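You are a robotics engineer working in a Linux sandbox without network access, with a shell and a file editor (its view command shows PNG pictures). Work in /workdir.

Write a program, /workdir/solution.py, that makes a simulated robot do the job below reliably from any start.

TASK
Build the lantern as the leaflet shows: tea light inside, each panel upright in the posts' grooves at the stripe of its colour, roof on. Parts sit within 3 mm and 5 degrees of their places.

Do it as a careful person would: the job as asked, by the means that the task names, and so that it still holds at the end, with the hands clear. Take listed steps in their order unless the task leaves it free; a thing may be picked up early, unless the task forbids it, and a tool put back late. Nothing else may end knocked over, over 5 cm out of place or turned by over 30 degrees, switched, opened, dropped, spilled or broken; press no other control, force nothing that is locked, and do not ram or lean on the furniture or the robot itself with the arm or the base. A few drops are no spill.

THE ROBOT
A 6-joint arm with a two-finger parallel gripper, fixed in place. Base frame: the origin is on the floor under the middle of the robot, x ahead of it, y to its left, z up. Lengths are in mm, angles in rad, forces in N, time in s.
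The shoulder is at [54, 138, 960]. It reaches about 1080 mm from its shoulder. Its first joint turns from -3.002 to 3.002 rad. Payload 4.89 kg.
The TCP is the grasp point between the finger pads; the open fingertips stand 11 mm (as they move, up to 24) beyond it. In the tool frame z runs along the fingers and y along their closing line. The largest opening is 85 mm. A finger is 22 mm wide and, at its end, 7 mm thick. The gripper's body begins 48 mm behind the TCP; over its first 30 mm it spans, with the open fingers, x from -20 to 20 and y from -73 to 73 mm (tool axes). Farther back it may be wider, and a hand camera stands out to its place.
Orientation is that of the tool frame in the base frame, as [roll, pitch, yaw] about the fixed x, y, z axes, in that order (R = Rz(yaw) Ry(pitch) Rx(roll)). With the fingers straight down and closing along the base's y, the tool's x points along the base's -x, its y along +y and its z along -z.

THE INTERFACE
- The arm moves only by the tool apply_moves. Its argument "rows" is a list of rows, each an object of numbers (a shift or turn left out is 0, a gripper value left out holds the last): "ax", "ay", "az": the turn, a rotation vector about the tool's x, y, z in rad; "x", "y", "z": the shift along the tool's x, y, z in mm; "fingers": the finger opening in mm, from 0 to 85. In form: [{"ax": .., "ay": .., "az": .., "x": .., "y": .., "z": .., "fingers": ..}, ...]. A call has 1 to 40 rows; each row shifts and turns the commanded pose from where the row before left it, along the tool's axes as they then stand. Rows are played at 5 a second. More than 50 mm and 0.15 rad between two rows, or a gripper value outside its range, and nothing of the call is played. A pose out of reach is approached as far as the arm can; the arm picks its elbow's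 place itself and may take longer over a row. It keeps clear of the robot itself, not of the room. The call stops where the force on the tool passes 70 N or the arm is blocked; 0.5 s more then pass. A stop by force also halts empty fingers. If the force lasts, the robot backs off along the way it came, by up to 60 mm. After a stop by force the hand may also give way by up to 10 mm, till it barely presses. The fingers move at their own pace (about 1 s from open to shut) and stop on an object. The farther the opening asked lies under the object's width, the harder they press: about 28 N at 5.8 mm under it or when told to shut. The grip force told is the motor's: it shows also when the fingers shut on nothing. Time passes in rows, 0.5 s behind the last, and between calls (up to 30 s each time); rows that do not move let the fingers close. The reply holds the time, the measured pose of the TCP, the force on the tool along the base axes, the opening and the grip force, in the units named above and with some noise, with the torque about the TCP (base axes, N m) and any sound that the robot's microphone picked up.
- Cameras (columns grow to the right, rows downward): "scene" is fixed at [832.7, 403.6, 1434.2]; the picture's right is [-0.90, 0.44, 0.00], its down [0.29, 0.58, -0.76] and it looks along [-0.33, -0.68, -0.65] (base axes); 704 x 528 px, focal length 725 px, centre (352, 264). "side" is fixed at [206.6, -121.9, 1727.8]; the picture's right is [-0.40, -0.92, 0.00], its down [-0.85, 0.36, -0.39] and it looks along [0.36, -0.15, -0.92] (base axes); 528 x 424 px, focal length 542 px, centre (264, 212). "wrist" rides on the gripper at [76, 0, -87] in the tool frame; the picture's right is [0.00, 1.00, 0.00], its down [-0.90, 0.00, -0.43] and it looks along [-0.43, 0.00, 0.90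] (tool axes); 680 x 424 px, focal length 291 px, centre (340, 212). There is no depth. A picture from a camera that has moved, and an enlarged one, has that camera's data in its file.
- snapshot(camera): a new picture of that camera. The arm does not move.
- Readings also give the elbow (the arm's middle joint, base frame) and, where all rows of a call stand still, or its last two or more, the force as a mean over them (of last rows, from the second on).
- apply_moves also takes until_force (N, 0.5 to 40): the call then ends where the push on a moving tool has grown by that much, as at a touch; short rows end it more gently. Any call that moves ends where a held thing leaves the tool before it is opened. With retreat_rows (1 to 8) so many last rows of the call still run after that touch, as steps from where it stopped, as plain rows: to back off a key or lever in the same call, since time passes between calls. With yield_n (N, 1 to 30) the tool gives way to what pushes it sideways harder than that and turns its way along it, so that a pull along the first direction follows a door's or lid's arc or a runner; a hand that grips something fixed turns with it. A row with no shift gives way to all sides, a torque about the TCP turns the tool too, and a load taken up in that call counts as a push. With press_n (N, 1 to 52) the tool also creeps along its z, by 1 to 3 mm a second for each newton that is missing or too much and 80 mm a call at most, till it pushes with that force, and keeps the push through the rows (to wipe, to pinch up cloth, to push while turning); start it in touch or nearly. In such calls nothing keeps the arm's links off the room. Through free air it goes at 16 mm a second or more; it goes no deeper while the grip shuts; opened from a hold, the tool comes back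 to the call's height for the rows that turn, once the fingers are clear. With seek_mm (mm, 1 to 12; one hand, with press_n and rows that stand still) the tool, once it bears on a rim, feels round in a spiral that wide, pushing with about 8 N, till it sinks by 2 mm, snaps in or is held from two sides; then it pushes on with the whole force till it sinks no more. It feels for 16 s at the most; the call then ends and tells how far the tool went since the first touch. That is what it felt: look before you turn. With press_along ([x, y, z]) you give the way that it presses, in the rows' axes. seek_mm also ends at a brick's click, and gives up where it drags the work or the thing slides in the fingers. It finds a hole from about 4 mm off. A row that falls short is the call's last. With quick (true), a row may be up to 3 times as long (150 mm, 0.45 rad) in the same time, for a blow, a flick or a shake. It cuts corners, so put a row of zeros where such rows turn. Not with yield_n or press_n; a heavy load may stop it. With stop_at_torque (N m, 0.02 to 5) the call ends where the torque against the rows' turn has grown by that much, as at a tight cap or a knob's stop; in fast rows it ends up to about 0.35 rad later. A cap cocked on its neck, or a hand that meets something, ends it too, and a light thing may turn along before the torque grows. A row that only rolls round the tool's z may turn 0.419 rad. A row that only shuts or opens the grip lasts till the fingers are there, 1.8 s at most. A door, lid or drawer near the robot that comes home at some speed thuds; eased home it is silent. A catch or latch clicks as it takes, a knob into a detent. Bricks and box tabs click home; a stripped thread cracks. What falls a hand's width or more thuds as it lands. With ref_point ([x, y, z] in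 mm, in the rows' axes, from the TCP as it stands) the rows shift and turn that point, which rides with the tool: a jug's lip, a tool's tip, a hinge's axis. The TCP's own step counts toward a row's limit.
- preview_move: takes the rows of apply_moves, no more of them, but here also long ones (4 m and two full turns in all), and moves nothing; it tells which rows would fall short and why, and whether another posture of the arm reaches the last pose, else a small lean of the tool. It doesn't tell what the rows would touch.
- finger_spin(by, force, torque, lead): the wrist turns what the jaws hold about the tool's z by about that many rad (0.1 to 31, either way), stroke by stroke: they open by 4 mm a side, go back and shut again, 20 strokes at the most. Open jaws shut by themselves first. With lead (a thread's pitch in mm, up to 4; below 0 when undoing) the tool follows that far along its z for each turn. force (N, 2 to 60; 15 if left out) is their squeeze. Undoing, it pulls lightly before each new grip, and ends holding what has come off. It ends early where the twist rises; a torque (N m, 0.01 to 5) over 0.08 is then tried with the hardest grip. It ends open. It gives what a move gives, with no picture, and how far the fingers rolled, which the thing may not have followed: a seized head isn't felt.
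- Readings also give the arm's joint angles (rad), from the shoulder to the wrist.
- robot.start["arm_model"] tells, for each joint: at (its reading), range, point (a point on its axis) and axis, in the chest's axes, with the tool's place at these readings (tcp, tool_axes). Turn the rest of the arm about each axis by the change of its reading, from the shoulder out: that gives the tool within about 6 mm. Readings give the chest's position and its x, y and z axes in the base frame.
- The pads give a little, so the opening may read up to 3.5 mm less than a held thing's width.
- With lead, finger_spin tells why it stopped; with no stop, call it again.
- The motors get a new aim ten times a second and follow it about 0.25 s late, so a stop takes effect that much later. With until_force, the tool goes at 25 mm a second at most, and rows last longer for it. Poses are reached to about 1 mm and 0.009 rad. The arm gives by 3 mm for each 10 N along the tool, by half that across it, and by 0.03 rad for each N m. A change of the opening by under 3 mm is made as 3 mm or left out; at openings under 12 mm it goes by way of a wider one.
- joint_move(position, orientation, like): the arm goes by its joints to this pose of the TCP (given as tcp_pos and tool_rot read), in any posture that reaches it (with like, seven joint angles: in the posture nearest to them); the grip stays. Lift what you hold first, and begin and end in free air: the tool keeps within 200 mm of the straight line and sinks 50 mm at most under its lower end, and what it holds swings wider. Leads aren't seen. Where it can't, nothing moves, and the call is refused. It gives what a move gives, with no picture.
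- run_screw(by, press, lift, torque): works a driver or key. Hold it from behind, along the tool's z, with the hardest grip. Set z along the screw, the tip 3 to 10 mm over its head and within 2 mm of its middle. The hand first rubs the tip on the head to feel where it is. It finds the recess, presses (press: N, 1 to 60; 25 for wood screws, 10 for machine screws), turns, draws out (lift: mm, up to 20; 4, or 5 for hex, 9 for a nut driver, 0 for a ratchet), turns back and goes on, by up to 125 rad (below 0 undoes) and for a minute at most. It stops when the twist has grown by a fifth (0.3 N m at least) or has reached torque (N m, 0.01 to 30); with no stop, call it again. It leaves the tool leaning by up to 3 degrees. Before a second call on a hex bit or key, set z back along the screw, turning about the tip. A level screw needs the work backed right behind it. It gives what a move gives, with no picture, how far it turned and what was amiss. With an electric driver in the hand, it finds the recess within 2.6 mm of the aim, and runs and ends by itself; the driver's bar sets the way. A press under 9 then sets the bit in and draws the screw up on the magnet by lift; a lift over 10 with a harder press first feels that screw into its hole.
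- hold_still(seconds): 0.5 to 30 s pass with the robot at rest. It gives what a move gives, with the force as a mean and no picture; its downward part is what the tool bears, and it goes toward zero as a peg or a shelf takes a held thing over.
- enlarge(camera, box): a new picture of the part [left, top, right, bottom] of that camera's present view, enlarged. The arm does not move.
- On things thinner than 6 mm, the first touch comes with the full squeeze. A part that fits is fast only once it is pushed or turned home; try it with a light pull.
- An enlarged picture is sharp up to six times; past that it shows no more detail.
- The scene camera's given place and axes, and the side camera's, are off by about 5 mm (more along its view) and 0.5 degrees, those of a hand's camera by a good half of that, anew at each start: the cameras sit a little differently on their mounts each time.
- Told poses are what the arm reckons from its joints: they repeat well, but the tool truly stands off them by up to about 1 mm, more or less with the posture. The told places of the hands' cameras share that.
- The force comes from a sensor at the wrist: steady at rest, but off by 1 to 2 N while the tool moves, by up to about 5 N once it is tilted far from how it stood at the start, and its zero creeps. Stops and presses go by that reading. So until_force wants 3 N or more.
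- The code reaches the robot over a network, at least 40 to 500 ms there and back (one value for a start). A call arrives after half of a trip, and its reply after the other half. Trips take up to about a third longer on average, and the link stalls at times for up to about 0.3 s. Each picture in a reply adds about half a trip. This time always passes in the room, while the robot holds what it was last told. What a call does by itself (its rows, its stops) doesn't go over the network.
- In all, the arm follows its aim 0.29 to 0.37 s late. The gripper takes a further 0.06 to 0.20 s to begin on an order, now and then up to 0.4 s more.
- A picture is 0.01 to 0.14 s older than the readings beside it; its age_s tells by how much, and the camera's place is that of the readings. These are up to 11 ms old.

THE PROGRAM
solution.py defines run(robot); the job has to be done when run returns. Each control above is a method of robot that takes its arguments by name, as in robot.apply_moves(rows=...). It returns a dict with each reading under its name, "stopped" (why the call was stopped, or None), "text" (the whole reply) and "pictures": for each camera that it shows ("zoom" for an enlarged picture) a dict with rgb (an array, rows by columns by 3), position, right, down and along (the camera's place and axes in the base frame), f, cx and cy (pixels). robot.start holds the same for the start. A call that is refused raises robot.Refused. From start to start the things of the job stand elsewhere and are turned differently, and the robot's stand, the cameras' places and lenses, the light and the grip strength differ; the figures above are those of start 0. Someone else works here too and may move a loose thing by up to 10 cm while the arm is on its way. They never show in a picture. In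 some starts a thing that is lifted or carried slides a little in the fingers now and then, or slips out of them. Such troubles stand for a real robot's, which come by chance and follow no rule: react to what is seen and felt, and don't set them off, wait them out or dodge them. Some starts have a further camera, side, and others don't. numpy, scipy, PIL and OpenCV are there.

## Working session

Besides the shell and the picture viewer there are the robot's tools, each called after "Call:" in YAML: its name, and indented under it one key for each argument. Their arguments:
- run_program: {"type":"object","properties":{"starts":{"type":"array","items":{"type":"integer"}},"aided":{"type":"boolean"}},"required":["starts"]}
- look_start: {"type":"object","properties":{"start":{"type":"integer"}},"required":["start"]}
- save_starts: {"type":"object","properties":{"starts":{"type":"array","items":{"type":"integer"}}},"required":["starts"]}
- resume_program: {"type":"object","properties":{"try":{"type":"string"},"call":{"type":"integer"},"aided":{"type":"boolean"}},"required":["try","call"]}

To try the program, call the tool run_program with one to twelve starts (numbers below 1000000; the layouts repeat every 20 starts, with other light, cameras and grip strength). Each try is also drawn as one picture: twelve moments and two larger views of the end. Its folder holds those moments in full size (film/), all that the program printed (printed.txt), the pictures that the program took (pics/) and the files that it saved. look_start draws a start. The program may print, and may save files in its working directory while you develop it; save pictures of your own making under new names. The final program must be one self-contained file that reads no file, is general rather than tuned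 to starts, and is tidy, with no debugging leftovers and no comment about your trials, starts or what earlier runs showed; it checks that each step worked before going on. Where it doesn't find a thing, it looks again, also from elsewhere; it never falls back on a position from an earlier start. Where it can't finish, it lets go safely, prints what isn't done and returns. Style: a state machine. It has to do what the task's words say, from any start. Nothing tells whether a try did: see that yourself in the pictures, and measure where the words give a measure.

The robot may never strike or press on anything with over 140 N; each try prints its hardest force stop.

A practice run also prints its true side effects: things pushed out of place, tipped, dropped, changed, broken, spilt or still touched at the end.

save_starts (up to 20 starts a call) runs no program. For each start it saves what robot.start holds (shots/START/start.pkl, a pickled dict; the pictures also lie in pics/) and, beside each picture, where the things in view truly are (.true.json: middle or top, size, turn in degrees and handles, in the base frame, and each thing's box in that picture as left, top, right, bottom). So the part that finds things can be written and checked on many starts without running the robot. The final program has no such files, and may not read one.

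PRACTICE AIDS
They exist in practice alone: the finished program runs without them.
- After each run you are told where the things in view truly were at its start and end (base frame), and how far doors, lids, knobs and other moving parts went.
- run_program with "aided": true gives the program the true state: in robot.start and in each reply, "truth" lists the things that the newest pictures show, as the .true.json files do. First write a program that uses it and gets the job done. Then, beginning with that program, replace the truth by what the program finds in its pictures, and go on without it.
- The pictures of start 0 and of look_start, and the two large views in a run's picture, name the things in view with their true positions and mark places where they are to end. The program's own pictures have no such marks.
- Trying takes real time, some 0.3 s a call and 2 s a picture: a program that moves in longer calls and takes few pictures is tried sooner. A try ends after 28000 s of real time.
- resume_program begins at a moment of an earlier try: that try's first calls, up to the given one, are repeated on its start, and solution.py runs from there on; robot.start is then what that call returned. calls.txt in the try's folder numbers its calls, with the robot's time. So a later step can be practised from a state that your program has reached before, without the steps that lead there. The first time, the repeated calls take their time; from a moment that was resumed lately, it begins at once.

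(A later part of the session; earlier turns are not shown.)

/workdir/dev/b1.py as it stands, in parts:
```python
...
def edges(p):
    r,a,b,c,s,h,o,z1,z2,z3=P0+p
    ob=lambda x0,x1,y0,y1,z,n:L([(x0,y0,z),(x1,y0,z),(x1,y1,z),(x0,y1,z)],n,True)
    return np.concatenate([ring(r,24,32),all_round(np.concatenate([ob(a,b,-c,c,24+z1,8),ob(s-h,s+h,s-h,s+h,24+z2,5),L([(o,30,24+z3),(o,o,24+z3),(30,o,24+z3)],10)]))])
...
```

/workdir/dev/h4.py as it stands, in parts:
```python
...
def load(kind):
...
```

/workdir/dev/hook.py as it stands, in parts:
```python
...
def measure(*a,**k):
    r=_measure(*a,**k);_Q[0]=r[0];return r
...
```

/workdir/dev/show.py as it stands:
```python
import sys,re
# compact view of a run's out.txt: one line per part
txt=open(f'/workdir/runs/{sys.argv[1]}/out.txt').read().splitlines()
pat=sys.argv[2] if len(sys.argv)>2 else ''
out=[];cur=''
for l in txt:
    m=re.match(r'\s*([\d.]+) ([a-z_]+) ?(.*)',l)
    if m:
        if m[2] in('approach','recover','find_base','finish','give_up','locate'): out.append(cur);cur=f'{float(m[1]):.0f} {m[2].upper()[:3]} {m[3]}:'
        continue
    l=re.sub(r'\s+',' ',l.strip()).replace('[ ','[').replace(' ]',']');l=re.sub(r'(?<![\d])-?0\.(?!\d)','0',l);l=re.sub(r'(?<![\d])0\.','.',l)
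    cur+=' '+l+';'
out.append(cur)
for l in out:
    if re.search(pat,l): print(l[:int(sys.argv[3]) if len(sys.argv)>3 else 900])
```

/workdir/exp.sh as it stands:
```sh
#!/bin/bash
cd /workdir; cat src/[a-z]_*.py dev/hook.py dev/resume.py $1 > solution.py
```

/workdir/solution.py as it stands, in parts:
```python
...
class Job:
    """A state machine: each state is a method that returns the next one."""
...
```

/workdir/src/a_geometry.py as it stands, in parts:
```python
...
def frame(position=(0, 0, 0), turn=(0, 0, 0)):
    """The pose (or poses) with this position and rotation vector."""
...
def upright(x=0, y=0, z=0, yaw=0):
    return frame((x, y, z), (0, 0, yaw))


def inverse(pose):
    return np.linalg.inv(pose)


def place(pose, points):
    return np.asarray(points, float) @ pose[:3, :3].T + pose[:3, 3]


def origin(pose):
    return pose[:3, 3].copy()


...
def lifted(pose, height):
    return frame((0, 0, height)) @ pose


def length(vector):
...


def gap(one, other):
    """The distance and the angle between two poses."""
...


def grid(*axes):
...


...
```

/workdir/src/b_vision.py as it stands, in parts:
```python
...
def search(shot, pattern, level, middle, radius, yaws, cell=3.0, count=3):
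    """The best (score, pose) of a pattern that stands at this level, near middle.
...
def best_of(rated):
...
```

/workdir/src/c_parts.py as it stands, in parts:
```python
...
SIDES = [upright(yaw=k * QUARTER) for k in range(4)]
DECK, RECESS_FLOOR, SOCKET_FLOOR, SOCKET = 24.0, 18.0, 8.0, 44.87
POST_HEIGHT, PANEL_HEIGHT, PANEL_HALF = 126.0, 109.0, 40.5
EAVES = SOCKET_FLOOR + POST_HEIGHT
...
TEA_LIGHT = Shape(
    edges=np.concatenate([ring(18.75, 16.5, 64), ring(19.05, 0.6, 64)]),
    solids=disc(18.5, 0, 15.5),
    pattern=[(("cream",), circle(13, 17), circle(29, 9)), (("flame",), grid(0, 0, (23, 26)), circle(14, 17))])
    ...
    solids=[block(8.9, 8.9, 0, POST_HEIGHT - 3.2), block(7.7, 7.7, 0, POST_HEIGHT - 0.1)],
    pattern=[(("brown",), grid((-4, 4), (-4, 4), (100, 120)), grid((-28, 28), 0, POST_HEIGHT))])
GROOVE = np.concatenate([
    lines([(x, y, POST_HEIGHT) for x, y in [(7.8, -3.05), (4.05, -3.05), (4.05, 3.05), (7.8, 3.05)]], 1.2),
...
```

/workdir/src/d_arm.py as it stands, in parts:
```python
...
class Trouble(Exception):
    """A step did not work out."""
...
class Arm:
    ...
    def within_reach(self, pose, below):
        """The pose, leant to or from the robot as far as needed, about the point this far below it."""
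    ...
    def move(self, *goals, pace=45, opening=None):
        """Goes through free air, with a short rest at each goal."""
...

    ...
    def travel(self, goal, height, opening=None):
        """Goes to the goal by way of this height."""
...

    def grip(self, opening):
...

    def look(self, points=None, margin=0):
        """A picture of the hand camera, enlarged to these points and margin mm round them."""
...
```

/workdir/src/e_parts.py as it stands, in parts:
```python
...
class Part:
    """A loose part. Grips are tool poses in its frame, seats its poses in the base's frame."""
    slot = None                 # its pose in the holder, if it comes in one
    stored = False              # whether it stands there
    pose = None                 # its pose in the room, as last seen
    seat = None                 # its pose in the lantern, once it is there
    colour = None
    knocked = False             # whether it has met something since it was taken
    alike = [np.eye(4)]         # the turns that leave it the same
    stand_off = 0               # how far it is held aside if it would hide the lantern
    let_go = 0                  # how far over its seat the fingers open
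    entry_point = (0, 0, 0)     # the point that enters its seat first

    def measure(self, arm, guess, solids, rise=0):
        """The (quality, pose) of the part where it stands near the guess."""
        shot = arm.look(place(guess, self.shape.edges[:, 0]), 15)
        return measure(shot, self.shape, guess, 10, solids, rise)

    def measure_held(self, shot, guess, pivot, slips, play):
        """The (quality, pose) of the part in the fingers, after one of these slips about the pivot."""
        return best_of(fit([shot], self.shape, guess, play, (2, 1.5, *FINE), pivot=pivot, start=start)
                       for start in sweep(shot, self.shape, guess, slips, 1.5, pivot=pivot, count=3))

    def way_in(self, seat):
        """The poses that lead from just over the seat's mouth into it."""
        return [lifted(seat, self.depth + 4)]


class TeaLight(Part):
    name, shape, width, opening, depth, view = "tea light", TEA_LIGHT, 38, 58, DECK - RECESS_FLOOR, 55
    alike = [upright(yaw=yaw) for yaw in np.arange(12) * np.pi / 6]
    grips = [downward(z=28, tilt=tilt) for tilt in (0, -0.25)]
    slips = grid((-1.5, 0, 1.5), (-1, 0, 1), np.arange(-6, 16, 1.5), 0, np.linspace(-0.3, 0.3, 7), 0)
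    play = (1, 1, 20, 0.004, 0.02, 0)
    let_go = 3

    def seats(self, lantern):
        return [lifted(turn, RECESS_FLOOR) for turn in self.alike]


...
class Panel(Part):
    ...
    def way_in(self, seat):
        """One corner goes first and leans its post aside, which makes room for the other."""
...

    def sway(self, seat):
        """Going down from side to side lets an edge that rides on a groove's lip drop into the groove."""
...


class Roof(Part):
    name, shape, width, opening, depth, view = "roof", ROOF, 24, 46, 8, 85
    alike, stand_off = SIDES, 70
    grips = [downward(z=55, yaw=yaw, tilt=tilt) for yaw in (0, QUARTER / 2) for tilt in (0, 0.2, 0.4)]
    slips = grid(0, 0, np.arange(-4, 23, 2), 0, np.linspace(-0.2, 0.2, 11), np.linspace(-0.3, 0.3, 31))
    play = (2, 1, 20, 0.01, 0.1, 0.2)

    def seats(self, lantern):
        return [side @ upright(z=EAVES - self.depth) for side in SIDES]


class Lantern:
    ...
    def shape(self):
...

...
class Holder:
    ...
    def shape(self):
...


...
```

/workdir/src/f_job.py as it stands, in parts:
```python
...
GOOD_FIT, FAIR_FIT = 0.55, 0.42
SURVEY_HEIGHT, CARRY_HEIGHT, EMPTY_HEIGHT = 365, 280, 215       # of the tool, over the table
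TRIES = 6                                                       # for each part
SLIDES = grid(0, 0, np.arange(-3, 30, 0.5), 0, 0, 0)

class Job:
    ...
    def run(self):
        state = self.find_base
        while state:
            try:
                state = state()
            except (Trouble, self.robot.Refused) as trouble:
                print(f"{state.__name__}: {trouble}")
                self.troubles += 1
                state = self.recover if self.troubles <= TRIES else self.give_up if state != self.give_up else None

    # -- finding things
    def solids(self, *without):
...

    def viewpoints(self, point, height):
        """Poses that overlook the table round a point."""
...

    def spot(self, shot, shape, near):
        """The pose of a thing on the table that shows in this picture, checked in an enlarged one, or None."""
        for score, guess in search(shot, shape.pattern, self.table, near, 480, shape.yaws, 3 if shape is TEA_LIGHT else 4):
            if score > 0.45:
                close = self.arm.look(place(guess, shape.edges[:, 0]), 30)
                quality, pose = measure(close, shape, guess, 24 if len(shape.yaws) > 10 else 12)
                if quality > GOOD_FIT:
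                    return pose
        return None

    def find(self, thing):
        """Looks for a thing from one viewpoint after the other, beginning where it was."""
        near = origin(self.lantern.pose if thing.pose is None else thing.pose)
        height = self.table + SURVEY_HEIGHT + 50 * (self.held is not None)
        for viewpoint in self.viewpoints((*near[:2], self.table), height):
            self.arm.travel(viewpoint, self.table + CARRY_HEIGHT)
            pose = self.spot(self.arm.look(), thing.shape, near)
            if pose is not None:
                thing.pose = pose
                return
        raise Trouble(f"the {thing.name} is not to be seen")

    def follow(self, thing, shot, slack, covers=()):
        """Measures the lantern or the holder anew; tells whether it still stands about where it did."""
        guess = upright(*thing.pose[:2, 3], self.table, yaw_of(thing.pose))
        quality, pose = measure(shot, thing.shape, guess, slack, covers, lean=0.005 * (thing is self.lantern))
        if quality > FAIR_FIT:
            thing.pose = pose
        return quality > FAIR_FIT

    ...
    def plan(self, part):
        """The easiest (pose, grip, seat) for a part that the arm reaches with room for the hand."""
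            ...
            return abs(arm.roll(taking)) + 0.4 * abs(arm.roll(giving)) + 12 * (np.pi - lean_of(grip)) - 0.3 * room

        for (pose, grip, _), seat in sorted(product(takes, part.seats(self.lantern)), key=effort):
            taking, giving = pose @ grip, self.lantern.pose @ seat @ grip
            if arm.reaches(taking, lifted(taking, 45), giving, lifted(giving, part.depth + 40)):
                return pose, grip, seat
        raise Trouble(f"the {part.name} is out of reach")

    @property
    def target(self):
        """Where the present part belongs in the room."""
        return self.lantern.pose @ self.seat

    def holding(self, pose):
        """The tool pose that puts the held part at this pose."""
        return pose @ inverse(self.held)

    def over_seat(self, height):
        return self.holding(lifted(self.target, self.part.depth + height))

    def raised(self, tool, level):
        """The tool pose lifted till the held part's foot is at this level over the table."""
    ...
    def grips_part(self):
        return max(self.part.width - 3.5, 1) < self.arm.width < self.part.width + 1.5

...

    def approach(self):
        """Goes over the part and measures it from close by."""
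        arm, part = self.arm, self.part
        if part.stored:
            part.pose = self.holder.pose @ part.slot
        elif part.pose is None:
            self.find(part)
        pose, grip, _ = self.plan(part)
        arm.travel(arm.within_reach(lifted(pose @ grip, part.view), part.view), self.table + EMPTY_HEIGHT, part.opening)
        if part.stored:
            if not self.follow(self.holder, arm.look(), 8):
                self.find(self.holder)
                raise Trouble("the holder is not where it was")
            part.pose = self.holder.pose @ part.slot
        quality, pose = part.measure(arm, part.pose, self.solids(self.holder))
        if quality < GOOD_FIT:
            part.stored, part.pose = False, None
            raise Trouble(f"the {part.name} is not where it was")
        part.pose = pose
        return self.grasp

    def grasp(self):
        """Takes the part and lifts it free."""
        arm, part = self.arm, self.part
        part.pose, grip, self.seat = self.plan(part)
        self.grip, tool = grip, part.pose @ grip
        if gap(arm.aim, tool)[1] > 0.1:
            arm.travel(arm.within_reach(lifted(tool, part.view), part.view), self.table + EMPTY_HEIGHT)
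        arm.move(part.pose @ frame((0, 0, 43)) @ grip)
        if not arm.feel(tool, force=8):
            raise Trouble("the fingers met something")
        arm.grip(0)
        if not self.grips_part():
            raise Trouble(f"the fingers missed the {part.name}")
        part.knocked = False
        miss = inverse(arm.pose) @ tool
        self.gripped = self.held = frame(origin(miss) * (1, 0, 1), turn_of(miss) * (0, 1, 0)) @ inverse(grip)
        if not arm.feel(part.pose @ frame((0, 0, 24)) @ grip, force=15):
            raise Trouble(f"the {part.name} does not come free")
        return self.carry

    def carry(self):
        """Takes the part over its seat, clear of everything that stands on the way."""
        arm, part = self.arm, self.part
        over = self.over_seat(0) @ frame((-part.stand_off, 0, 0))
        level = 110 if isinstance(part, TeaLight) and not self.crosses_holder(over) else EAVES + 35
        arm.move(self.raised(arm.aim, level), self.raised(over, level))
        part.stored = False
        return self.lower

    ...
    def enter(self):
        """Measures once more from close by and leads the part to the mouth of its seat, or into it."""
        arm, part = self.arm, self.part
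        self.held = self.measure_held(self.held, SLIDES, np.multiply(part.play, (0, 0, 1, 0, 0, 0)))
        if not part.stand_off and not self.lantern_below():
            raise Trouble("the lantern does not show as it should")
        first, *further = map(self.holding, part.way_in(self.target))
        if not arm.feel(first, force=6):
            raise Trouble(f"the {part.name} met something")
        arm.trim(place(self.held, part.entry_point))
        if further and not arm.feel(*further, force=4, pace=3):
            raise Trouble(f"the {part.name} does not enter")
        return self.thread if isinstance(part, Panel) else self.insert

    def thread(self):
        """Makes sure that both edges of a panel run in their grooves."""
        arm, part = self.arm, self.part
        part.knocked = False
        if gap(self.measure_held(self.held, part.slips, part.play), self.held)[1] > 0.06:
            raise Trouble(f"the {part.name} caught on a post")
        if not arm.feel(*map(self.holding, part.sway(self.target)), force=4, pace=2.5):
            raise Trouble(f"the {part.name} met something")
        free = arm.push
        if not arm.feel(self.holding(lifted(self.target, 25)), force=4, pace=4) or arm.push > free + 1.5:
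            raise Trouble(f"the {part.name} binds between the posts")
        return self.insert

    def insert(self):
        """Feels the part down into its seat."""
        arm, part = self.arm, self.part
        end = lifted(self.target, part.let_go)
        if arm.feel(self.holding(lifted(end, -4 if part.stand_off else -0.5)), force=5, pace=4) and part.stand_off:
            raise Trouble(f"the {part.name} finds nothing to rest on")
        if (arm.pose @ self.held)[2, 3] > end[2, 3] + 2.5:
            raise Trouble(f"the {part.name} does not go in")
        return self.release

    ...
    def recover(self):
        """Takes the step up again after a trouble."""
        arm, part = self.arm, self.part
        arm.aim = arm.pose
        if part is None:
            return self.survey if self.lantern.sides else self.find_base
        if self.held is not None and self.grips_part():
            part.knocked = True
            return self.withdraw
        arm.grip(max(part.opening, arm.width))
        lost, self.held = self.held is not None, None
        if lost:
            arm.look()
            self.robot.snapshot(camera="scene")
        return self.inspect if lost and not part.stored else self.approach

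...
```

View /workdir/pics/a.png

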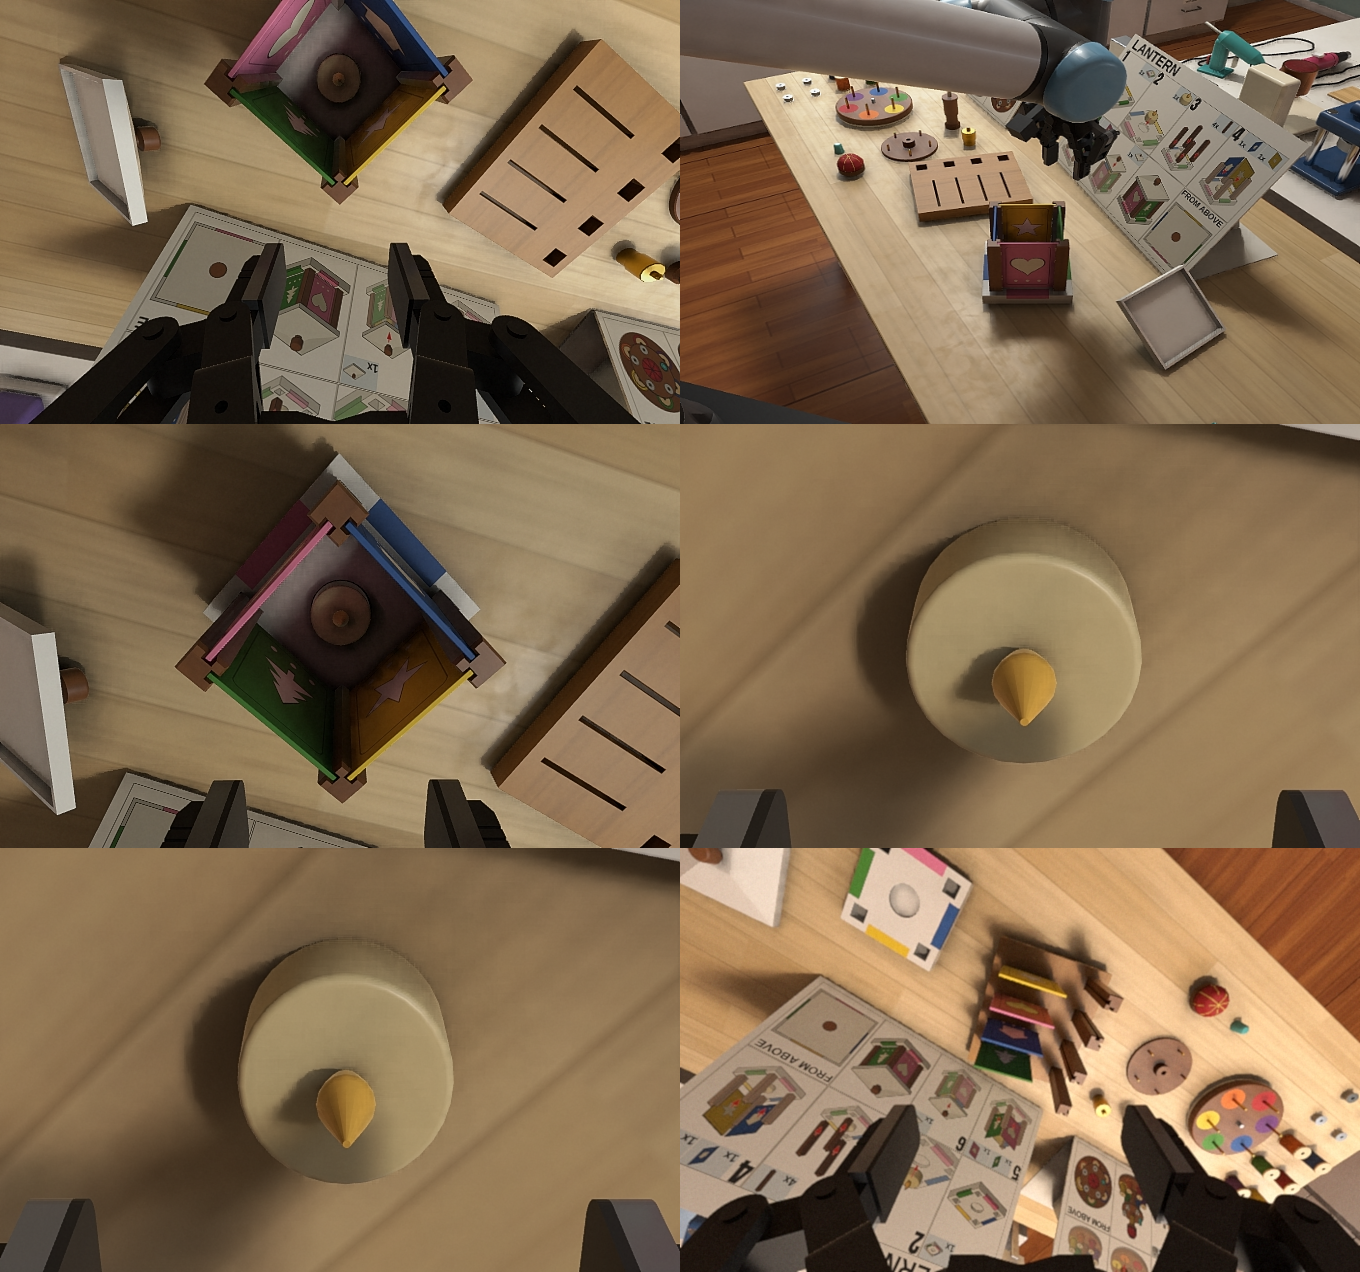

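```bash
cd /workdir && python3 - <<'E'
s=open('src/e_parts.py').read()
s=s.replace('''    let_go = 0                  # how far''','''    squeeze = 0                 # the opening asked of the fingers that hold it
    let_go = 0                  # how far''')
s=s.replace("    let_go = 3\n","    squeeze, let_go = 36.2, 3\n")
open('src/e_parts.py','w').write(s)
s=open('src/d_arm.py').read()
s=s.replace('''    @property
    def push(self):''','''    @property
    def squeezing(self):
        return self.reading["finger_force"] > 3

    @property
    def push(self):''')
open('src/d_arm.py','w').write(s)
s=open('src/f_job.py').read()
s=s.replace("        arm.grip(0)\n","        arm.grip(part.squeeze)\n")
s=s.replace("return max(self.part.width - 3.5, 1) < self.arm.width < self.part.width + 1.5","return self.arm.squeezing and max(self.part.width - 3.5, 1) < self.arm.width < self.part.width + 1.5")
s=s.replace("        arm.grip(max(part.opening, arm.width))\n","        if arm.width < part.opening - 3:\n            arm.grip(part.opening)\n")
s=s.replace("level = 110 if","level = 62 if")
a=s.index('    def spot(self');b=s.index('    def find(self')
s=s[:a]+'''    def spot(self, shot, shape, near):
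        """The pose of a thing on the table that shows in this picture, or None.

        It has to show at the same place from a step aside too, which a picture of it on the leaflet does not.
        """
        arm = self.arm
        for score, guess in search(shot, shape.pattern, self.table, near, 480, shape.yaws, 3 if shape is TEA_LIGHT else 4):
            if score > 0.45:
                points = place(guess, shape.edges[:, 0])
                quality, pose = measure(arm.look(points, 30), shape, guess, 24 if len(shape.yaws) > 10 else 12)
                if quality > GOOD_FIT:
                    aside = np.copysign(80, place(inverse(arm.aim), origin(pose))[1])
                    arm.move(arm.within_reach(arm.aim @ frame((0, aside, 0)), 0))
                    quality, again = measure(arm.look(points, 30), shape, pose, 4)
                    if quality > GOOD_FIT and gap(pose, again)[0] < 5:
                        return again
        return None

'''+s[b:]
open('src/f_job.py','w').write(s)
s=open('dev/hook.py').read()
s=s.replace("#trace>","#trace>\n#EXP")
open('dev/hook.py','w').write(s)
E
cat exp.sh build.sh; cat dev/inject.py | head -40
```

```text
#!/bin/bash
cd /workdir; cat src/[a-z]_*.py dev/hook.py dev/resume.py $1 > solution.py
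#!/bin/bash
cd /workdir; cat src/[a-z]_*.py > solution.py
[ "$1" = final ] || cat dev/hook.py >> solution.py
python3 -c "import ast;ast.parse(open('solution.py').read())" && wc -l solution.py
"""inject.py RUN CALL: pickles the job's state as it is when call CALL+1 is about to be made"""
exec(open('/workdir/dev/replay.py').read().split("if __name__")[0])
import io,contextlib
ROBOT[0]=r=Replay(sys.argv[1]);r.log=r.log[:int(sys.argv[2])];job=Job(r)
aims=[];_rt=Arm.rows_to;_pl=Arm.play;last=[None]
def pl(s,rows,**o):
    x=_pl(s,rows,**o);last[0]=s.aim.copy();return x
Arm.play=pl
with contextlib.redirect_stdout(io.StringIO()):
    try: job.run()
    except End: pass
st=dict(job={k:getattr(job,k) for k in('table','seat','gripped','held')},part=job.parts.index(job.part) if job.part else None,
 parts=[dict(p.__dict__) for p in job.parts],lantern=(job.lantern.pose,job.lantern.sides),holder=job.holder.pose,
 arm=dict(mount=job.arm.mount,offset=job.arm.offset,wood=job.arm.wood,aim=last[0]),start=r.start)
pickle.dump(st,open('/workdir/dev/state.pkl','wb'))
```

```bash
cd /workdir && cat dev/resume.py; cat > dev/x_first.py <<'E'
_ch=Job.choose
def _choose(s):
    return s.finish if s.parts[0].seat is not None else _ch(s)
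Job.choose=_choose
E
cat src/[a-z]_*.py dev/hook.py dev/x_first.py > solution.py
```

```text
def restored(robot):
    st=_pk.load(open('/workdir/dev/state.pkl','rb'));now=robot.start;robot.start=st['start'];job=Job(robot)
    job.__dict__.update(st['job']);job.arm.__dict__.update(st['arm']);job.holder.pose=st['holder'];job.lantern.pose,job.lantern.sides=st['lantern']
    for p,d in zip(job.parts,st['parts']): p.__dict__.update(d)
    job.part=None if st['part'] is None else job.parts[st['part']];job.arm.reading=robot.hold_still(seconds=.5);_JOB[0]=job
    return job
```

Call:
run_program:
  starts: [19,30,18]

```text
start 19: the program ran to its end; ended at 103 s after 66 calls; force stops 0; side effects: none; picture: runs/025_start19/film.png
truly, at the start (base frame, mm): lantern base middle [500.0, -305.0, 747.0], turned -11.0 degrees; grooved post middle [698.0, -11.0, 806.0], turned -140.0 degrees; grooved post middle [762.0, -88.0, 806.0], turned -140.0 degrees; grooved post middle [730.0, -49.0, 806.0], turned 40.0 degrees; grooved post middle [794.0, -126.0, 806.0], turned -50.0 degrees; heart panel middle [663.0, -109.0, 798.0], turned -140.0 degrees; tree panel middle [714.0, -171.0, 798.0], turned -140.0 degrees; star panel middle [638.0, -78.0, 798.0], turned -140.0 degrees; house panel middle [689.0, -140.0, 798.0], turned -140.0 degrees; battery tea light middle [409.0, -400.0, 753.0], turned -135.0 degrees; lantern roof middle [488.0, -604.0, 761.0], turned 124.0 degrees; pincushion top middle [742.0, 156.0, 754.0], turned 45.0 degrees; china thimble middle [799.0, 212.0, 747.0], turned -135.0 degrees; upper tier middle [852.0, 88.0, 747.0], turned -135.0 degrees; parts holder middle [699.0, -107.0, 748.0], turned -140.0 degrees; brass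 thumb nut middle [902.0, -18.0, 758.0], turned -135.0 degrees
truly, at the end (base frame, mm): lantern base middle [500.0, -305.0, 747.0], turned -11.0 degrees; grooved post middle [698.0, -11.0, 806.0], turned -140.0 degrees; grooved post middle [762.0, -88.0, 806.0], turned -140.0 degrees; grooved post middle [730.0, -49.0, 806.0], turned 40.0 degrees; grooved post middle [794.0, -126.0, 806.0], turned -50.0 degrees; heart panel middle [663.0, -109.0, 798.0], turned -140.0 degrees; tree panel middle [714.0, -171.0, 798.0], turned -140.0 degrees; star panel middle [638.0, -78.0, 798.0], turned -140.0 degrees; house panel middle [689.0, -140.0, 798.0], turned -140.0 degrees; battery tea light middle [501.0, -305.0, 771.0], turned -86.0 degrees; lantern roof middle [488.0, -604.0, 761.0], turned 124.0 degrees; lantern leaflet middle [775.0, -438.0, 868.0], turned -139.0 degrees; parts holder middle [699.0, -107.0, 748.0], turned -140.0 degrees; teal short strip middle [310.0, -531.0, 744.0], turned -136.0 degrees; pink long strip middle [256.0, -501.0, 744.0], turned -134.0 degrees; pink short strip middle [315.0, -611.0, 744.0], turned -138.0 degrees
The lantern is built.

start 30: the program ran to its end; ended at 117 s after 88 calls; force stops 0; side effects: luminary light is still touched; picture: runs/025_start30/film.png
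truly, at the start (base frame, mm): lantern base middle [605.0, -250.0, 747.0], turned -133.0 degrees; grooved post middle [756.0, -19.0, 806.0], turned -118.0 degrees; grooved post middle [844.0, -66.0, 806.0], turned -118.0 degrees; grooved post middle [800.0, -43.0, 806.0], turned 62.0 degrees; grooved post middle [888.0, -90.0, 806.0], turned -28.0 degrees; heart panel middle [760.0, -123.0, 798.0], turned -118.0 degrees; tree panel middle [831.0, -161.0, 798.0], turned -118.0 degrees; star panel middle [725.0, -104.0, 798.0], turned -118.0 degrees; house panel middle [796.0, -142.0, 798.0], turned -118.0 degrees; battery tea light middle [336.0, -271.0, 753.0], turned 55.0 degrees; lantern roof middle [518.0, -454.0, 761.0], turned -128.0 degrees; parts holder middle [793.0, -108.0, 748.0], turned -118.0 degrees; lantern leaflet middle [892.0, -336.0, 868.0], turned -136.0 degrees
truly, at the end (base frame, mm): lantern base middle [605.0, -250.0, 747.0], turned -133.0 degrees; grooved post middle [756.0, -19.0, 806.0], turned -118.0 degrees; grooved post middle [844.0, -66.0, 806.0], turned -118.0 degrees; grooved post middle [800.0, -43.0, 806.0], turned 62.0 degrees; grooved post middle [888.0, -90.0, 806.0], turned -28.0 degrees; heart panel middle [760.0, -123.0, 798.0], turned -118.0 degrees; tree panel middle [831.0, -161.0, 798.0], turned -118.0 degrees; star panel middle [725.0, -104.0, 798.0], turned -118.0 degrees; house panel middle [796.0, -142.0, 798.0], turned -118.0 degrees; battery tea light middle [335.0, -272.0, 853.0], turned 56.0 degrees; lantern roof middle [518.0, -454.0, 761.0], turned -128.0 degrees; orange strip middle [225.0, -433.0, 744.0], turned -134.0 degrees; blue short strip middle [259.0, -484.0, 744.0], turned -133.0 degrees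; pink long strip middle [327.0, -501.0, 744.0], turned -134.0 degrees; teal short strip middle [381.0, -531.0, 744.0], turned -136.0 degrees; white square middle [327.0, -586.0, 744.0], turned -138.0 degrees
Not done: tea light, post, post, post, post, yellow panel, pink panel, blue panel, green panel, roof

start 18: the program ran to its end; ended at 126 s after 79 calls; force stops 0; side effects: luminary light is still touched; picture: runs/025_start18/film.png
truly, at the start (base frame, mm): lantern base middle [508.0, -272.0, 747.0], turned -73.0 degrees; grooved post middle [726.0, -13.0, 806.0], turned -151.0 degrees; grooved post middle [774.0, -100.0, 806.0], turned -151.0 degrees; grooved post middle [750.0, -56.0, 806.0], turned 29.0 degrees; grooved post middle [799.0, -144.0, 806.0], turned -61.0 degrees; heart panel middle [673.0, -103.0, 798.0], turned -151.0 degrees; tree panel middle [712.0, -173.0, 798.0], turned -151.0 degrees; star panel middle [653.0, -68.0, 798.0], turned -151.0 degrees; house panel middle [692.0, -138.0, 798.0], turned -151.0 degrees; battery tea light middle [296.0, -271.0, 753.0], turned -133.0 degrees; lantern roof middle [406.0, -460.0, 761.0], turned -109.0 degrees; parts holder middle [709.0, -108.0, 748.0], turned -151.0 degrees; pincushion top middle [707.0, 120.0, 754.0], turned 45.0 degrees; brass thumb nut middle [866.0, -53.0, 758.0], turned -135.0 degrees; upper tier middle [817.0, 53.0, 747.0], turned -135.0 degrees; lantern leaflet middle [764.0, -426.0, 868.0], turned -140.0 degrees
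truly, at the end (base frame, mm): lantern base middle [508.0, -272.0, 747.0], turned -73.0 degrees; grooved post middle [726.0, -13.0, 806.0], turned -151.0 degrees; grooved post middle [774.0, -100.0, 806.0], turned -151.0 degrees; grooved post middle [750.0, -56.0, 806.0], turned 29.0 degrees; grooved post middle [799.0, -144.0, 806.0], turned -61.0 degrees; heart panel middle [673.0, -103.0, 798.0], turned -151.0 degrees; tree panel middle [712.0, -173.0, 798.0], turned -151.0 degrees; star panel middle [653.0, -68.0, 798.0], turned -151.0 degrees; house panel middle [692.0, -138.0, 798.0], turned -151.0 degrees; battery tea light middle [298.0, -269.0, 853.0], turned -133.0 degrees; lantern roof middle [406.0, -460.0, 761.0], turned -109.0 degrees; orange strip middle [119.0, -468.0, 744.0], turned -134.0 degrees; pink long strip middle [221.0, -536.0, 744.0], turned -134.0 degrees; blue short strip middle [153.0, -519.0, 744.0], turned -133.0 degrees; teal short strip middle [275.0, -566.0, 744.0], turned -136.0 degrees; pink short strip middle [280.0, -646.0, 744.0], turned -138.0 degrees
Not done: tea light, post, post, post, post, yellow panel, pink panel, blue panel, green panel, roof
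```

```bash
cd /workdir && for s in 19 30 18; do echo == $s; python3 dev/show.py 025_start$s '' 500; done
```

```text
== 19

0 FIN : FOUND holder .81 [699. -108. 735.] -140; H .83 [.2 .6];
36 APP tea light: FOUND tea light .82 [409. -400. 735.] 0; #30 part .85 [-.1 0 0] [0 0 0]; grasp: the fingers missed the tea light;
50 REC tea light:
52 APP tea light: #36 part .86 [-.3 -1.1 0] [0 0 0]; grasp: the fingers missed the tea light;
60 REC tea light:
62 APP tea light: #42 part .82 [.3 .4 0] [0 0 0]; grasp: the fingers missed the tea light;
71 REC tea light:
73 APP tea light: #48 part .86 [-.2 -.6 0] [0 0 0]; grasp: the fingers missed the tea light;
82 REC tea light:
83 APP tea light: #54 part .89 [0 .6 0] [0 0 0]; #60 held .84 [.6 0 -.4] [0 -20. 0]; lower: the tea light does not sit in the fingers as it did;
97 REC tea light: #65 check .8 [-1.2 -.5 -.3] [0 0 0];
101 FIN tea light: The lantern is built.;
== 30

0 FIN : FOUND holder .81 [794. -110. 736.] -119; H .79 [-.7 2.];
32 APP tea light: FOUND tea light .88 [337. -270. 736.] 0; #47 part .84 [.3 -1.2 0] [0 0 0]; grasp: the fingers missed the tea light;
55 REC tea light:
57 APP tea light: #53 part .86 [0 .6 0] [0 0 0]; grasp: the fingers missed the tea light;
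65 REC tea light:
67 APP tea light: #59 part .86 [-.1 .4 0] [0 0 0]; grasp: the fingers missed the tea light;
76 REC tea light:
77 APP tea light: #65 part .84 [.3 0 0] [0 0 0]; grasp: the fingers missed the tea light;
86 REC tea light:
87 APP tea light: #71 part .87 [-.4 -.3 0] [0 0 0]; grasp: the fingers missed the tea light;
96 REC tea light:
97 APP tea light: #77 part .84 [.3 .6 0] [0 0 0]; grasp: the fingers missed the tea light;
106 REC tea light:
107 APP tea light: #83 part .83 [0 -.2 0] [0 0 0]; grasp: the fingers missed the tea light;
116 GIV tea light: Not done: tea light, post, post, post, post, yellow panel, pink panel, blue panel, green panel, roof;
== 18

0 FIN : FOUND holder .83 [709. -108. 736.] -151; H .82 [.3 0];
43 APP tea light: FOUND tea light .84 [296. -270. 736.] 0; #38 part .9 [.1 -.9 0] [0 0 0]; grasp: the fingers missed the tea light;
58 REC tea light:
59 APP tea light: #44 part .9 [0 -.1 0] [0 0 0]; grasp: the fingers missed the tea light;
69 REC tea light:
70 APP tea light: #50 part .89 [.2 -.7 0] [0 0 0]; grasp: the fingers missed the tea light;
80 REC tea light:
81 APP tea light: #56 part .86 [.2 -.2 0] [0 0 0]; grasp: the fingers missed the tea light;
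91 REC tea light:
92 APP tea light: #62 part .89 [.1 -.5 0] [0 0 0]; grasp: the fingers missed the tea light;
102 REC tea light:
103 APP tea light: #68 part .86 [-.3 -.7 0] [0 0 0]; grasp: the fingers missed the tea light;
112 REC tea light:
114 APP tea light: #74 part .88 [-.1 0 0] [0 0 0]; grasp: the fingers missed the tea light;
124 GIV tea light: Not done: tea light, post, post, post, post, yellow panel, pink panel, blue panel, green panel, roof;
```

```bash
cd /workdir && python3 - <<'E'
import pickle
for run in ('025_start19','025_start30','025_start18'):
    s,L=pickle.load(open(f'/workdir/runs/{run}/log.pkl','rb'))
    print(run,[(r['grip_width'],r['finger_force']) for k,kw,r in L if k=='apply_moves' and 30<r['grip_width']<40])
E
```

```text
025_start19 [(36.7, 2.3), (37.2, 1.0), (36.7, 2.8), (36.7, 0.8), (36.7, 3.3), (36.7, 2.9), (36.7, 2.8)]
025_start30 [(37.2, 1.5), (37.2, 1.7), (37.2, 2.5), (37.2, 0.8), (37.2, 2.0), (36.8, 1.8), (37.2, 0.6), (37.2, 0.7)]
025_start18 [(37.2, 2.1), (37.2, 1.8), (37.2, 2.1), (37.2, 2.3), (37.2, 2.1), (37.2, 2.4), (37.2, 2.4), (37.2, 2.2)]
```

```bash
cd /workdir && python3 - <<'E'
s=open('src/e_parts.py').read()
s=s.replace("    squeeze, let_go = 36.2, 3\n","    squeeze, let_go = 34.4, 3\n")
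open('src/e_parts.py','w').write(s)
s=open('src/d_arm.py').read()
s=s.replace('''    @property
    def squeezing(self):
        return self.reading["finger_force"] > 3

''','')
open('src/d_arm.py','w').write(s)
s=open('src/f_job.py').read()
s=s.replace("return self.arm.squeezing and max(self.part.width - 3.5, 1) < self.arm.width < self.part.width + 1.5","return max(self.part.width - 3.5, self.part.squeeze + 1.2) < self.arm.width < self.part.width + 1.5")
open('src/f_job.py','w').write(s)
E
cat src/[a-z]_*.py dev/hook.py dev/x_first.py > solution.py
```

```text
(no output)
```

Call:
run_program:
  starts: [19,18]

```text
start 19: the program ran to its end; ended at 66 s after 47 calls; force stops 0; side effects: none; picture: runs/026_start19/film.png
truly, at the start (base frame, mm): lantern base middle [500.0, -305.0, 747.0], turned -11.0 degrees; grooved post middle [698.0, -11.0, 806.0], turned -140.0 degrees; grooved post middle [762.0, -88.0, 806.0], turned -140.0 degrees; grooved post middle [730.0, -49.0, 806.0], turned 40.0 degrees; grooved post middle [794.0, -126.0, 806.0], turned -50.0 degrees; heart panel middle [663.0, -109.0, 798.0], turned -140.0 degrees; tree panel middle [714.0, -171.0, 798.0], turned -140.0 degrees; star panel middle [638.0, -78.0, 798.0], turned -140.0 degrees; house panel middle [689.0, -140.0, 798.0], turned -140.0 degrees; battery tea light middle [409.0, -400.0, 753.0], turned -135.0 degrees; lantern roof middle [488.0, -604.0, 761.0], turned 124.0 degrees; pincushion top middle [742.0, 156.0, 754.0], turned 45.0 degrees; china thimble middle [799.0, 212.0, 747.0], turned -135.0 degrees; upper tier middle [852.0, 88.0, 747.0], turned -135.0 degrees; parts holder middle [699.0, -107.0, 748.0], turned -140.0 degrees; brass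 thumb nut middle [902.0, -18.0, 758.0], turned -135.0 degrees
truly, at the end (base frame, mm): lantern base middle [500.0, -305.0, 747.0], turned -11.0 degrees; grooved post middle [698.0, -11.0, 806.0], turned -140.0 degrees; grooved post middle [762.0, -88.0, 806.0], turned -140.0 degrees; grooved post middle [730.0, -49.0, 806.0], turned 40.0 degrees; grooved post middle [794.0, -126.0, 806.0], turned -50.0 degrees; heart panel middle [663.0, -109.0, 798.0], turned -140.0 degrees; tree panel middle [714.0, -171.0, 798.0], turned -140.0 degrees; star panel middle [638.0, -78.0, 798.0], turned -140.0 degrees; house panel middle [689.0, -140.0, 798.0], turned -140.0 degrees; battery tea light middle [500.0, -305.0, 771.0], turned -87.0 degrees; lantern roof middle [488.0, -604.0, 761.0], turned 124.0 degrees; lantern leaflet middle [775.0, -438.0, 868.0], turned -139.0 degrees; parts holder middle [699.0, -107.0, 748.0], turned -140.0 degrees; teal short strip middle [310.0, -531.0, 744.0], turned -136.0 degrees; pink long strip middle [256.0, -501.0, 744.0], turned -134.0 degrees; pink short strip middle [315.0, -611.0, 744.0], turned -138.0 degrees
The lantern is built.

start 18: the program ran to its end; ended at 68 s after 47 calls; force stops 0; side effects: none; picture: runs/026_start18/film.png
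truly, at the start (base frame, mm): lantern base middle [508.0, -272.0, 747.0], turned -73.0 degrees; grooved post middle [726.0, -13.0, 806.0], turned -151.0 degrees; grooved post middle [774.0, -100.0, 806.0], turned -151.0 degrees; grooved post middle [750.0, -56.0, 806.0], turned 29.0 degrees; grooved post middle [799.0, -144.0, 806.0], turned -61.0 degrees; heart panel middle [673.0, -103.0, 798.0], turned -151.0 degrees; tree panel middle [712.0, -173.0, 798.0], turned -151.0 degrees; star panel middle [653.0, -68.0, 798.0], turned -151.0 degrees; house panel middle [692.0, -138.0, 798.0], turned -151.0 degrees; battery tea light middle [296.0, -271.0, 753.0], turned -133.0 degrees; lantern roof middle [406.0, -460.0, 761.0], turned -109.0 degrees; parts holder middle [709.0, -108.0, 748.0], turned -151.0 degrees; pincushion top middle [707.0, 120.0, 754.0], turned 45.0 degrees; brass thumb nut middle [866.0, -53.0, 758.0], turned -135.0 degrees; upper tier middle [817.0, 53.0, 747.0], turned -135.0 degrees; lantern leaflet middle [764.0, -426.0, 868.0], turned -140.0 degrees
truly, at the end (base frame, mm): lantern base middle [508.0, -272.0, 747.0], turned -73.0 degrees; grooved post middle [726.0, -13.0, 806.0], turned -151.0 degrees; grooved post middle [774.0, -100.0, 806.0], turned -151.0 degrees; grooved post middle [750.0, -56.0, 806.0], turned 29.0 degrees; grooved post middle [799.0, -144.0, 806.0], turned -61.0 degrees; heart panel middle [673.0, -103.0, 798.0], turned -151.0 degrees; tree panel middle [712.0, -173.0, 798.0], turned -151.0 degrees; star panel middle [653.0, -68.0, 798.0], turned -151.0 degrees; house panel middle [692.0, -138.0, 798.0], turned -151.0 degrees; battery tea light middle [508.0, -273.0, 771.0], turned -118.0 degrees; lantern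 roof middle [406.0, -460.0, 761.0], turned -109.0 degrees; parts holder middle [709.0, -108.0, 748.0], turned -151.0 degrees; lantern leaflet middle [764.0, -426.0, 868.0], turned -140.0 degrees; teal short strip middle [275.0, -566.0, 744.0], turned -136.0 degrees; pink long strip middle [221.0, -536.0, 744.0], turned -134.0 degrees; brass thumb nut middle [866.0, -53.0, 758.0], turned -135.0 degrees
The lantern is built.
```

```bash
cd /workdir && for s in 19 18; do echo == $s; python3 dev/show.py 026_start$s '' 500; done; python3 - <<'E'
import pickle
for run in ('026_start19','026_start18'):
    s,L=pickle.load(open(f'/workdir/runs/{run}/log.pkl','rb'))
    print(run,[(r['grip_width'],r['finger_force']) for k,kw,r in L if k=='apply_moves' and 30<r['grip_width']<40])
E
```

```text
== 19

0 FIN : FOUND holder .8 [700. -108. 735.] -141; H .84 [-.1 1.];
35 APP tea light: FOUND tea light .82 [409. -400. 735.] 0; #30 part .89 [.3 0 0] [0 0 0]; #36 held .85 [.3 0 0] [0 -25. 0]; L .91 [.2 -.2] 0; slide .83 .1; L .97 [-.2 .1] 1; in [-.5 -.3 2.] [-2. 4. -2.] [.0, .0, .4]; #46 check .89 [.2 -.2 .7] [0 0 0];
64 FIN tea light: The lantern is built.;
== 18

0 FIN : FOUND holder .81 [710. -110. 736.] -151; H .82 [-1.1 1.8];
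36 APP tea light: FOUND tea light .84 [296. -270. 736.] 0; #30 part .93 [-.2 -1. 0] [0 0 0]; #36 held .82 [.2 .3 -.2] [0 -24. 0]; L .97 [.4 0] 1; slide .88 .1; L .98 [-.3 .1] 2; in [-.4 .8 3.] [0 -5. -4.] [.2, .3, .0]; #46 check .83 [-.8 .7 .5] [0 0 0];
66 FIN tea light: The lantern is built.;
026_start19 [(36.7, 8.0), (36.7, 7.7), (36.7, 7.6), (36.7, 7.9), (36.7, 7.5), (36.7, 7.9), (36.7, 7.9)]
026_start18 [(37.2, 5.5), (37.2, 6.0), (37.2, 6.6), (37.2, 6.3), (37.2, 5.8), (37.2, 5.7), (37.2, 6.0)]
```

```bash
cd /workdir && python3 - <<'E'
s=open('src/e_parts.py').read()
s=s.replace("    squeeze, let_go = 34.4, 3\n","    squeeze, let_go, perch = 33.2, 3, DECK - 3\n")
s=s.replace("    alike, stand_off = SIDES, 70\n","    alike, stand_off, perch = SIDES, 42, EAVES - 4\n")
s=s.replace('''    knocked = False             # whether it has met something since it was taken
''','''    knocked = False             # whether it has met something since it was taken
    astray = False              # whether it has left the fingers anywhere but in its seat
    perch = None                # the level at which it may come to rest on the lantern
''')
s=s.replace('''        return measure(shot, self.shape, guess, 10, solids, rise)
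''','''        return measure(shot, self.shape, guess, 10, solids, 5 if self.astray else rise, 0.05 * self.astray)
''')
s=s.replace(''',
    pattern=[(("brown",), grid((-4, 4)''','XXX')
open('src/e_parts.py','w').write(s)

s=open('src/c_parts.py').read()
s=s.replace(''',
    pattern=[(("brown",), grid((-4, 4), (-4, 4), (100, 120)), grid((-28, 28), 0, POST_HEIGHT))])''',''',
    pattern=[(("brown",), grid((-4, 4), (-4, 4), (100, 120)), grid((-28, 28), 0, POST_HEIGHT))])''')
open('src/c_parts.py','w').write(s)

s=open('src/f_job.py').read()
s=s.replace('''TRIES = 6                                                       # for each part
''','''# For each try with a part, how far the aim lies off its seat.
NUDGES = [(0, 0), (0, 0), (0, 0), (0, 1.2), (0, -1.2), (1.2, 0), (-1.2, 0), (0, 0)]
''')
s=s.replace('''                state = self.recover if self.troubles <= TRIES else self.give_up if state != self.give_up else None
''','''                state = self.recover if self.troubles < len(NUDGES) else self.after_giving_up(state)
''')
a=s.index('    def spot(self');b=s.index('    def follow(self')
s=s[:a]+'''    def spot(self, shot, shape, near, radius, level):
        """The pose of a thing that shows in this picture, standing at this level, or None.

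        It has to show at the same place from a step aside too, which its likeness on the leaflet does not.
        """
        arm = self.arm
        loose = dict(rise=4, lean=0.05) if level > self.table else {}
        for score, guess in search(shot, shape.pattern, level, near, radius, shape.yaws, 3 if shape is TEA_LIGHT else 4):
            if score > 0.45:
                points = place(guess, shape.edges[:, 0])
                quality, pose = measure(arm.look(points, 30), shape, guess, 24 if len(shape.yaws) > 10 else 12, **loose)
                if quality > GOOD_FIT:
                    aside = np.copysign(80, place(inverse(arm.aim), origin(pose))[1])
                    arm.move(arm.within_reach(arm.aim @ frame((0, aside, 0)), 0))
                    quality, again = measure(arm.look(points, 30), shape, pose, 4, **loose)
                    if quality > GOOD_FIT and gap(pose, again)[0] < 5 + 3 * bool(loose):
                        return again
        return None

    def find(self, thing, perch=None):
        """Looks for a thing from one viewpoint after the other: on the table, and at this level on the lantern."""
        near = origin(self.lantern.pose if thing.pose is None else thing.pose)
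        places = [(origin(self.lantern.pose), 70, self.table + perch)] if perch else []
        height = self.table + SURVEY_HEIGHT + 50 * (self.held is not None)
        for viewpoint in self.viewpoints((*near[:2], self.table), height):
            self.arm.travel(viewpoint, self.table + CARRY_HEIGHT)
            shot = self.arm.look()
            for where in [*places, (near, 480, self.table)]:
                pose = self.spot(shot, thing.shape, *where)
                if pose is not None:
                    thing.pose = pose
                    return
        raise Trouble(f"the {thing.name} is not to be seen")

    def overlook(self, tool, aside=0):
        """Brings the open hand over a tool pose, to where the present part shows well."""
        view = self.arm.within_reach(lifted(tool, self.part.view) @ frame((0, aside, 0)), self.part.view)
        near = length((origin(view) - origin(self.arm.aim))[:2]) < 100 and gap(view, self.arm.aim)[1] < 0.6
        self.arm.travel(view, view[2, 3] if near else self.table + EMPTY_HEIGHT, self.part.opening)

    def examine(self, guess, grip, solids, asides, rise=0):
        """The best (quality, pose) of the present part near the guess, from as many sides as it takes."""
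        results = []
        for aside in asides:
            self.overlook(guess @ grip, aside)
            results.append(self.part.measure(self.arm, guess, solids, rise))
            if results[-1][0] > GOOD_FIT:
                break
        return best_of(results)

'''+s[b:]
s=s.replace('''    def holding(self, pose):''','''    @property
    def goal(self):
        """Where the present try takes it."""
        return self.target @ upright(*NUDGES[self.troubles])

    def holding(self, pose):''')
s=s.replace("return self.holding(lifted(self.target, self.part.depth + height))","return self.holding(lifted(self.goal, self.part.depth + height))")
for x in ("part.way_in(self.target)","part.sway(self.target)","lifted(self.target, 25)","lifted(self.target, part.let_go)"):
    assert x in s; s=s.replace(x,x.replace('self.target','self.goal'))
a=s.index('    def approach(self');b=s.index('    def grasp(self')
s=s[:a]+'''    def approach(self):
        """Goes over the part and measures it from close by."""
        part = self.part
        if part.stored:
            part.pose = self.holder.pose @ part.slot
        elif part.pose is None:
            self.find(part, part.perch if part.astray else None)
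        pose, grip, _ = self.plan(part)
        if part.stored:
            self.overlook(pose @ grip)
            if not self.follow(self.holder, self.arm.look(), 8):
                self.find(self.holder)
            pose = self.holder.pose @ part.slot @ inverse(part.pose) @ pose
        quality, pose = self.examine(pose, grip, self.solids(self.holder), (0, 35, -35))
        if quality < GOOD_FIT:
            part.pose, part.stored = None, part.slot is not None
            raise Trouble(f"the {part.name} is not where it was")
        part.pose = pose
        return self.grasp

'''+s[b:]
open('src/f_job.py','w').write(s)
E
sed -n '/def grasp/,/def carry/p' src/f_job.py
```

```text
    def grasp(self):
        """Takes the part and lifts it free."""
        arm, part = self.arm, self.part
        part.pose, grip, self.seat = self.plan(part)
        self.grip, tool = grip, part.pose @ grip
        if gap(arm.aim, tool)[1] > 0.1:
            arm.travel(arm.within_reach(lifted(tool, part.view), part.view), self.table + EMPTY_HEIGHT)
        arm.move(part.pose @ frame((0, 0, 43)) @ grip)
        if not arm.feel(tool, force=8):
            raise Trouble("the fingers met something")
        arm.grip(part.squeeze)
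        if not self.grips_part():
            raise Trouble(f"the fingers missed the {part.name}")
        part.knocked = False
        miss = inverse(arm.pose) @ tool
        self.gripped = self.held = frame(origin(miss) * (1, 0, 1), turn_of(miss) * (0, 1, 0)) @ inverse(grip)
        if not arm.feel(part.pose @ frame((0, 0, 24)) @ grip, force=15):
            raise Trouble(f"the {part.name} does not come free")
        return self.carry

    def carry(self):
```

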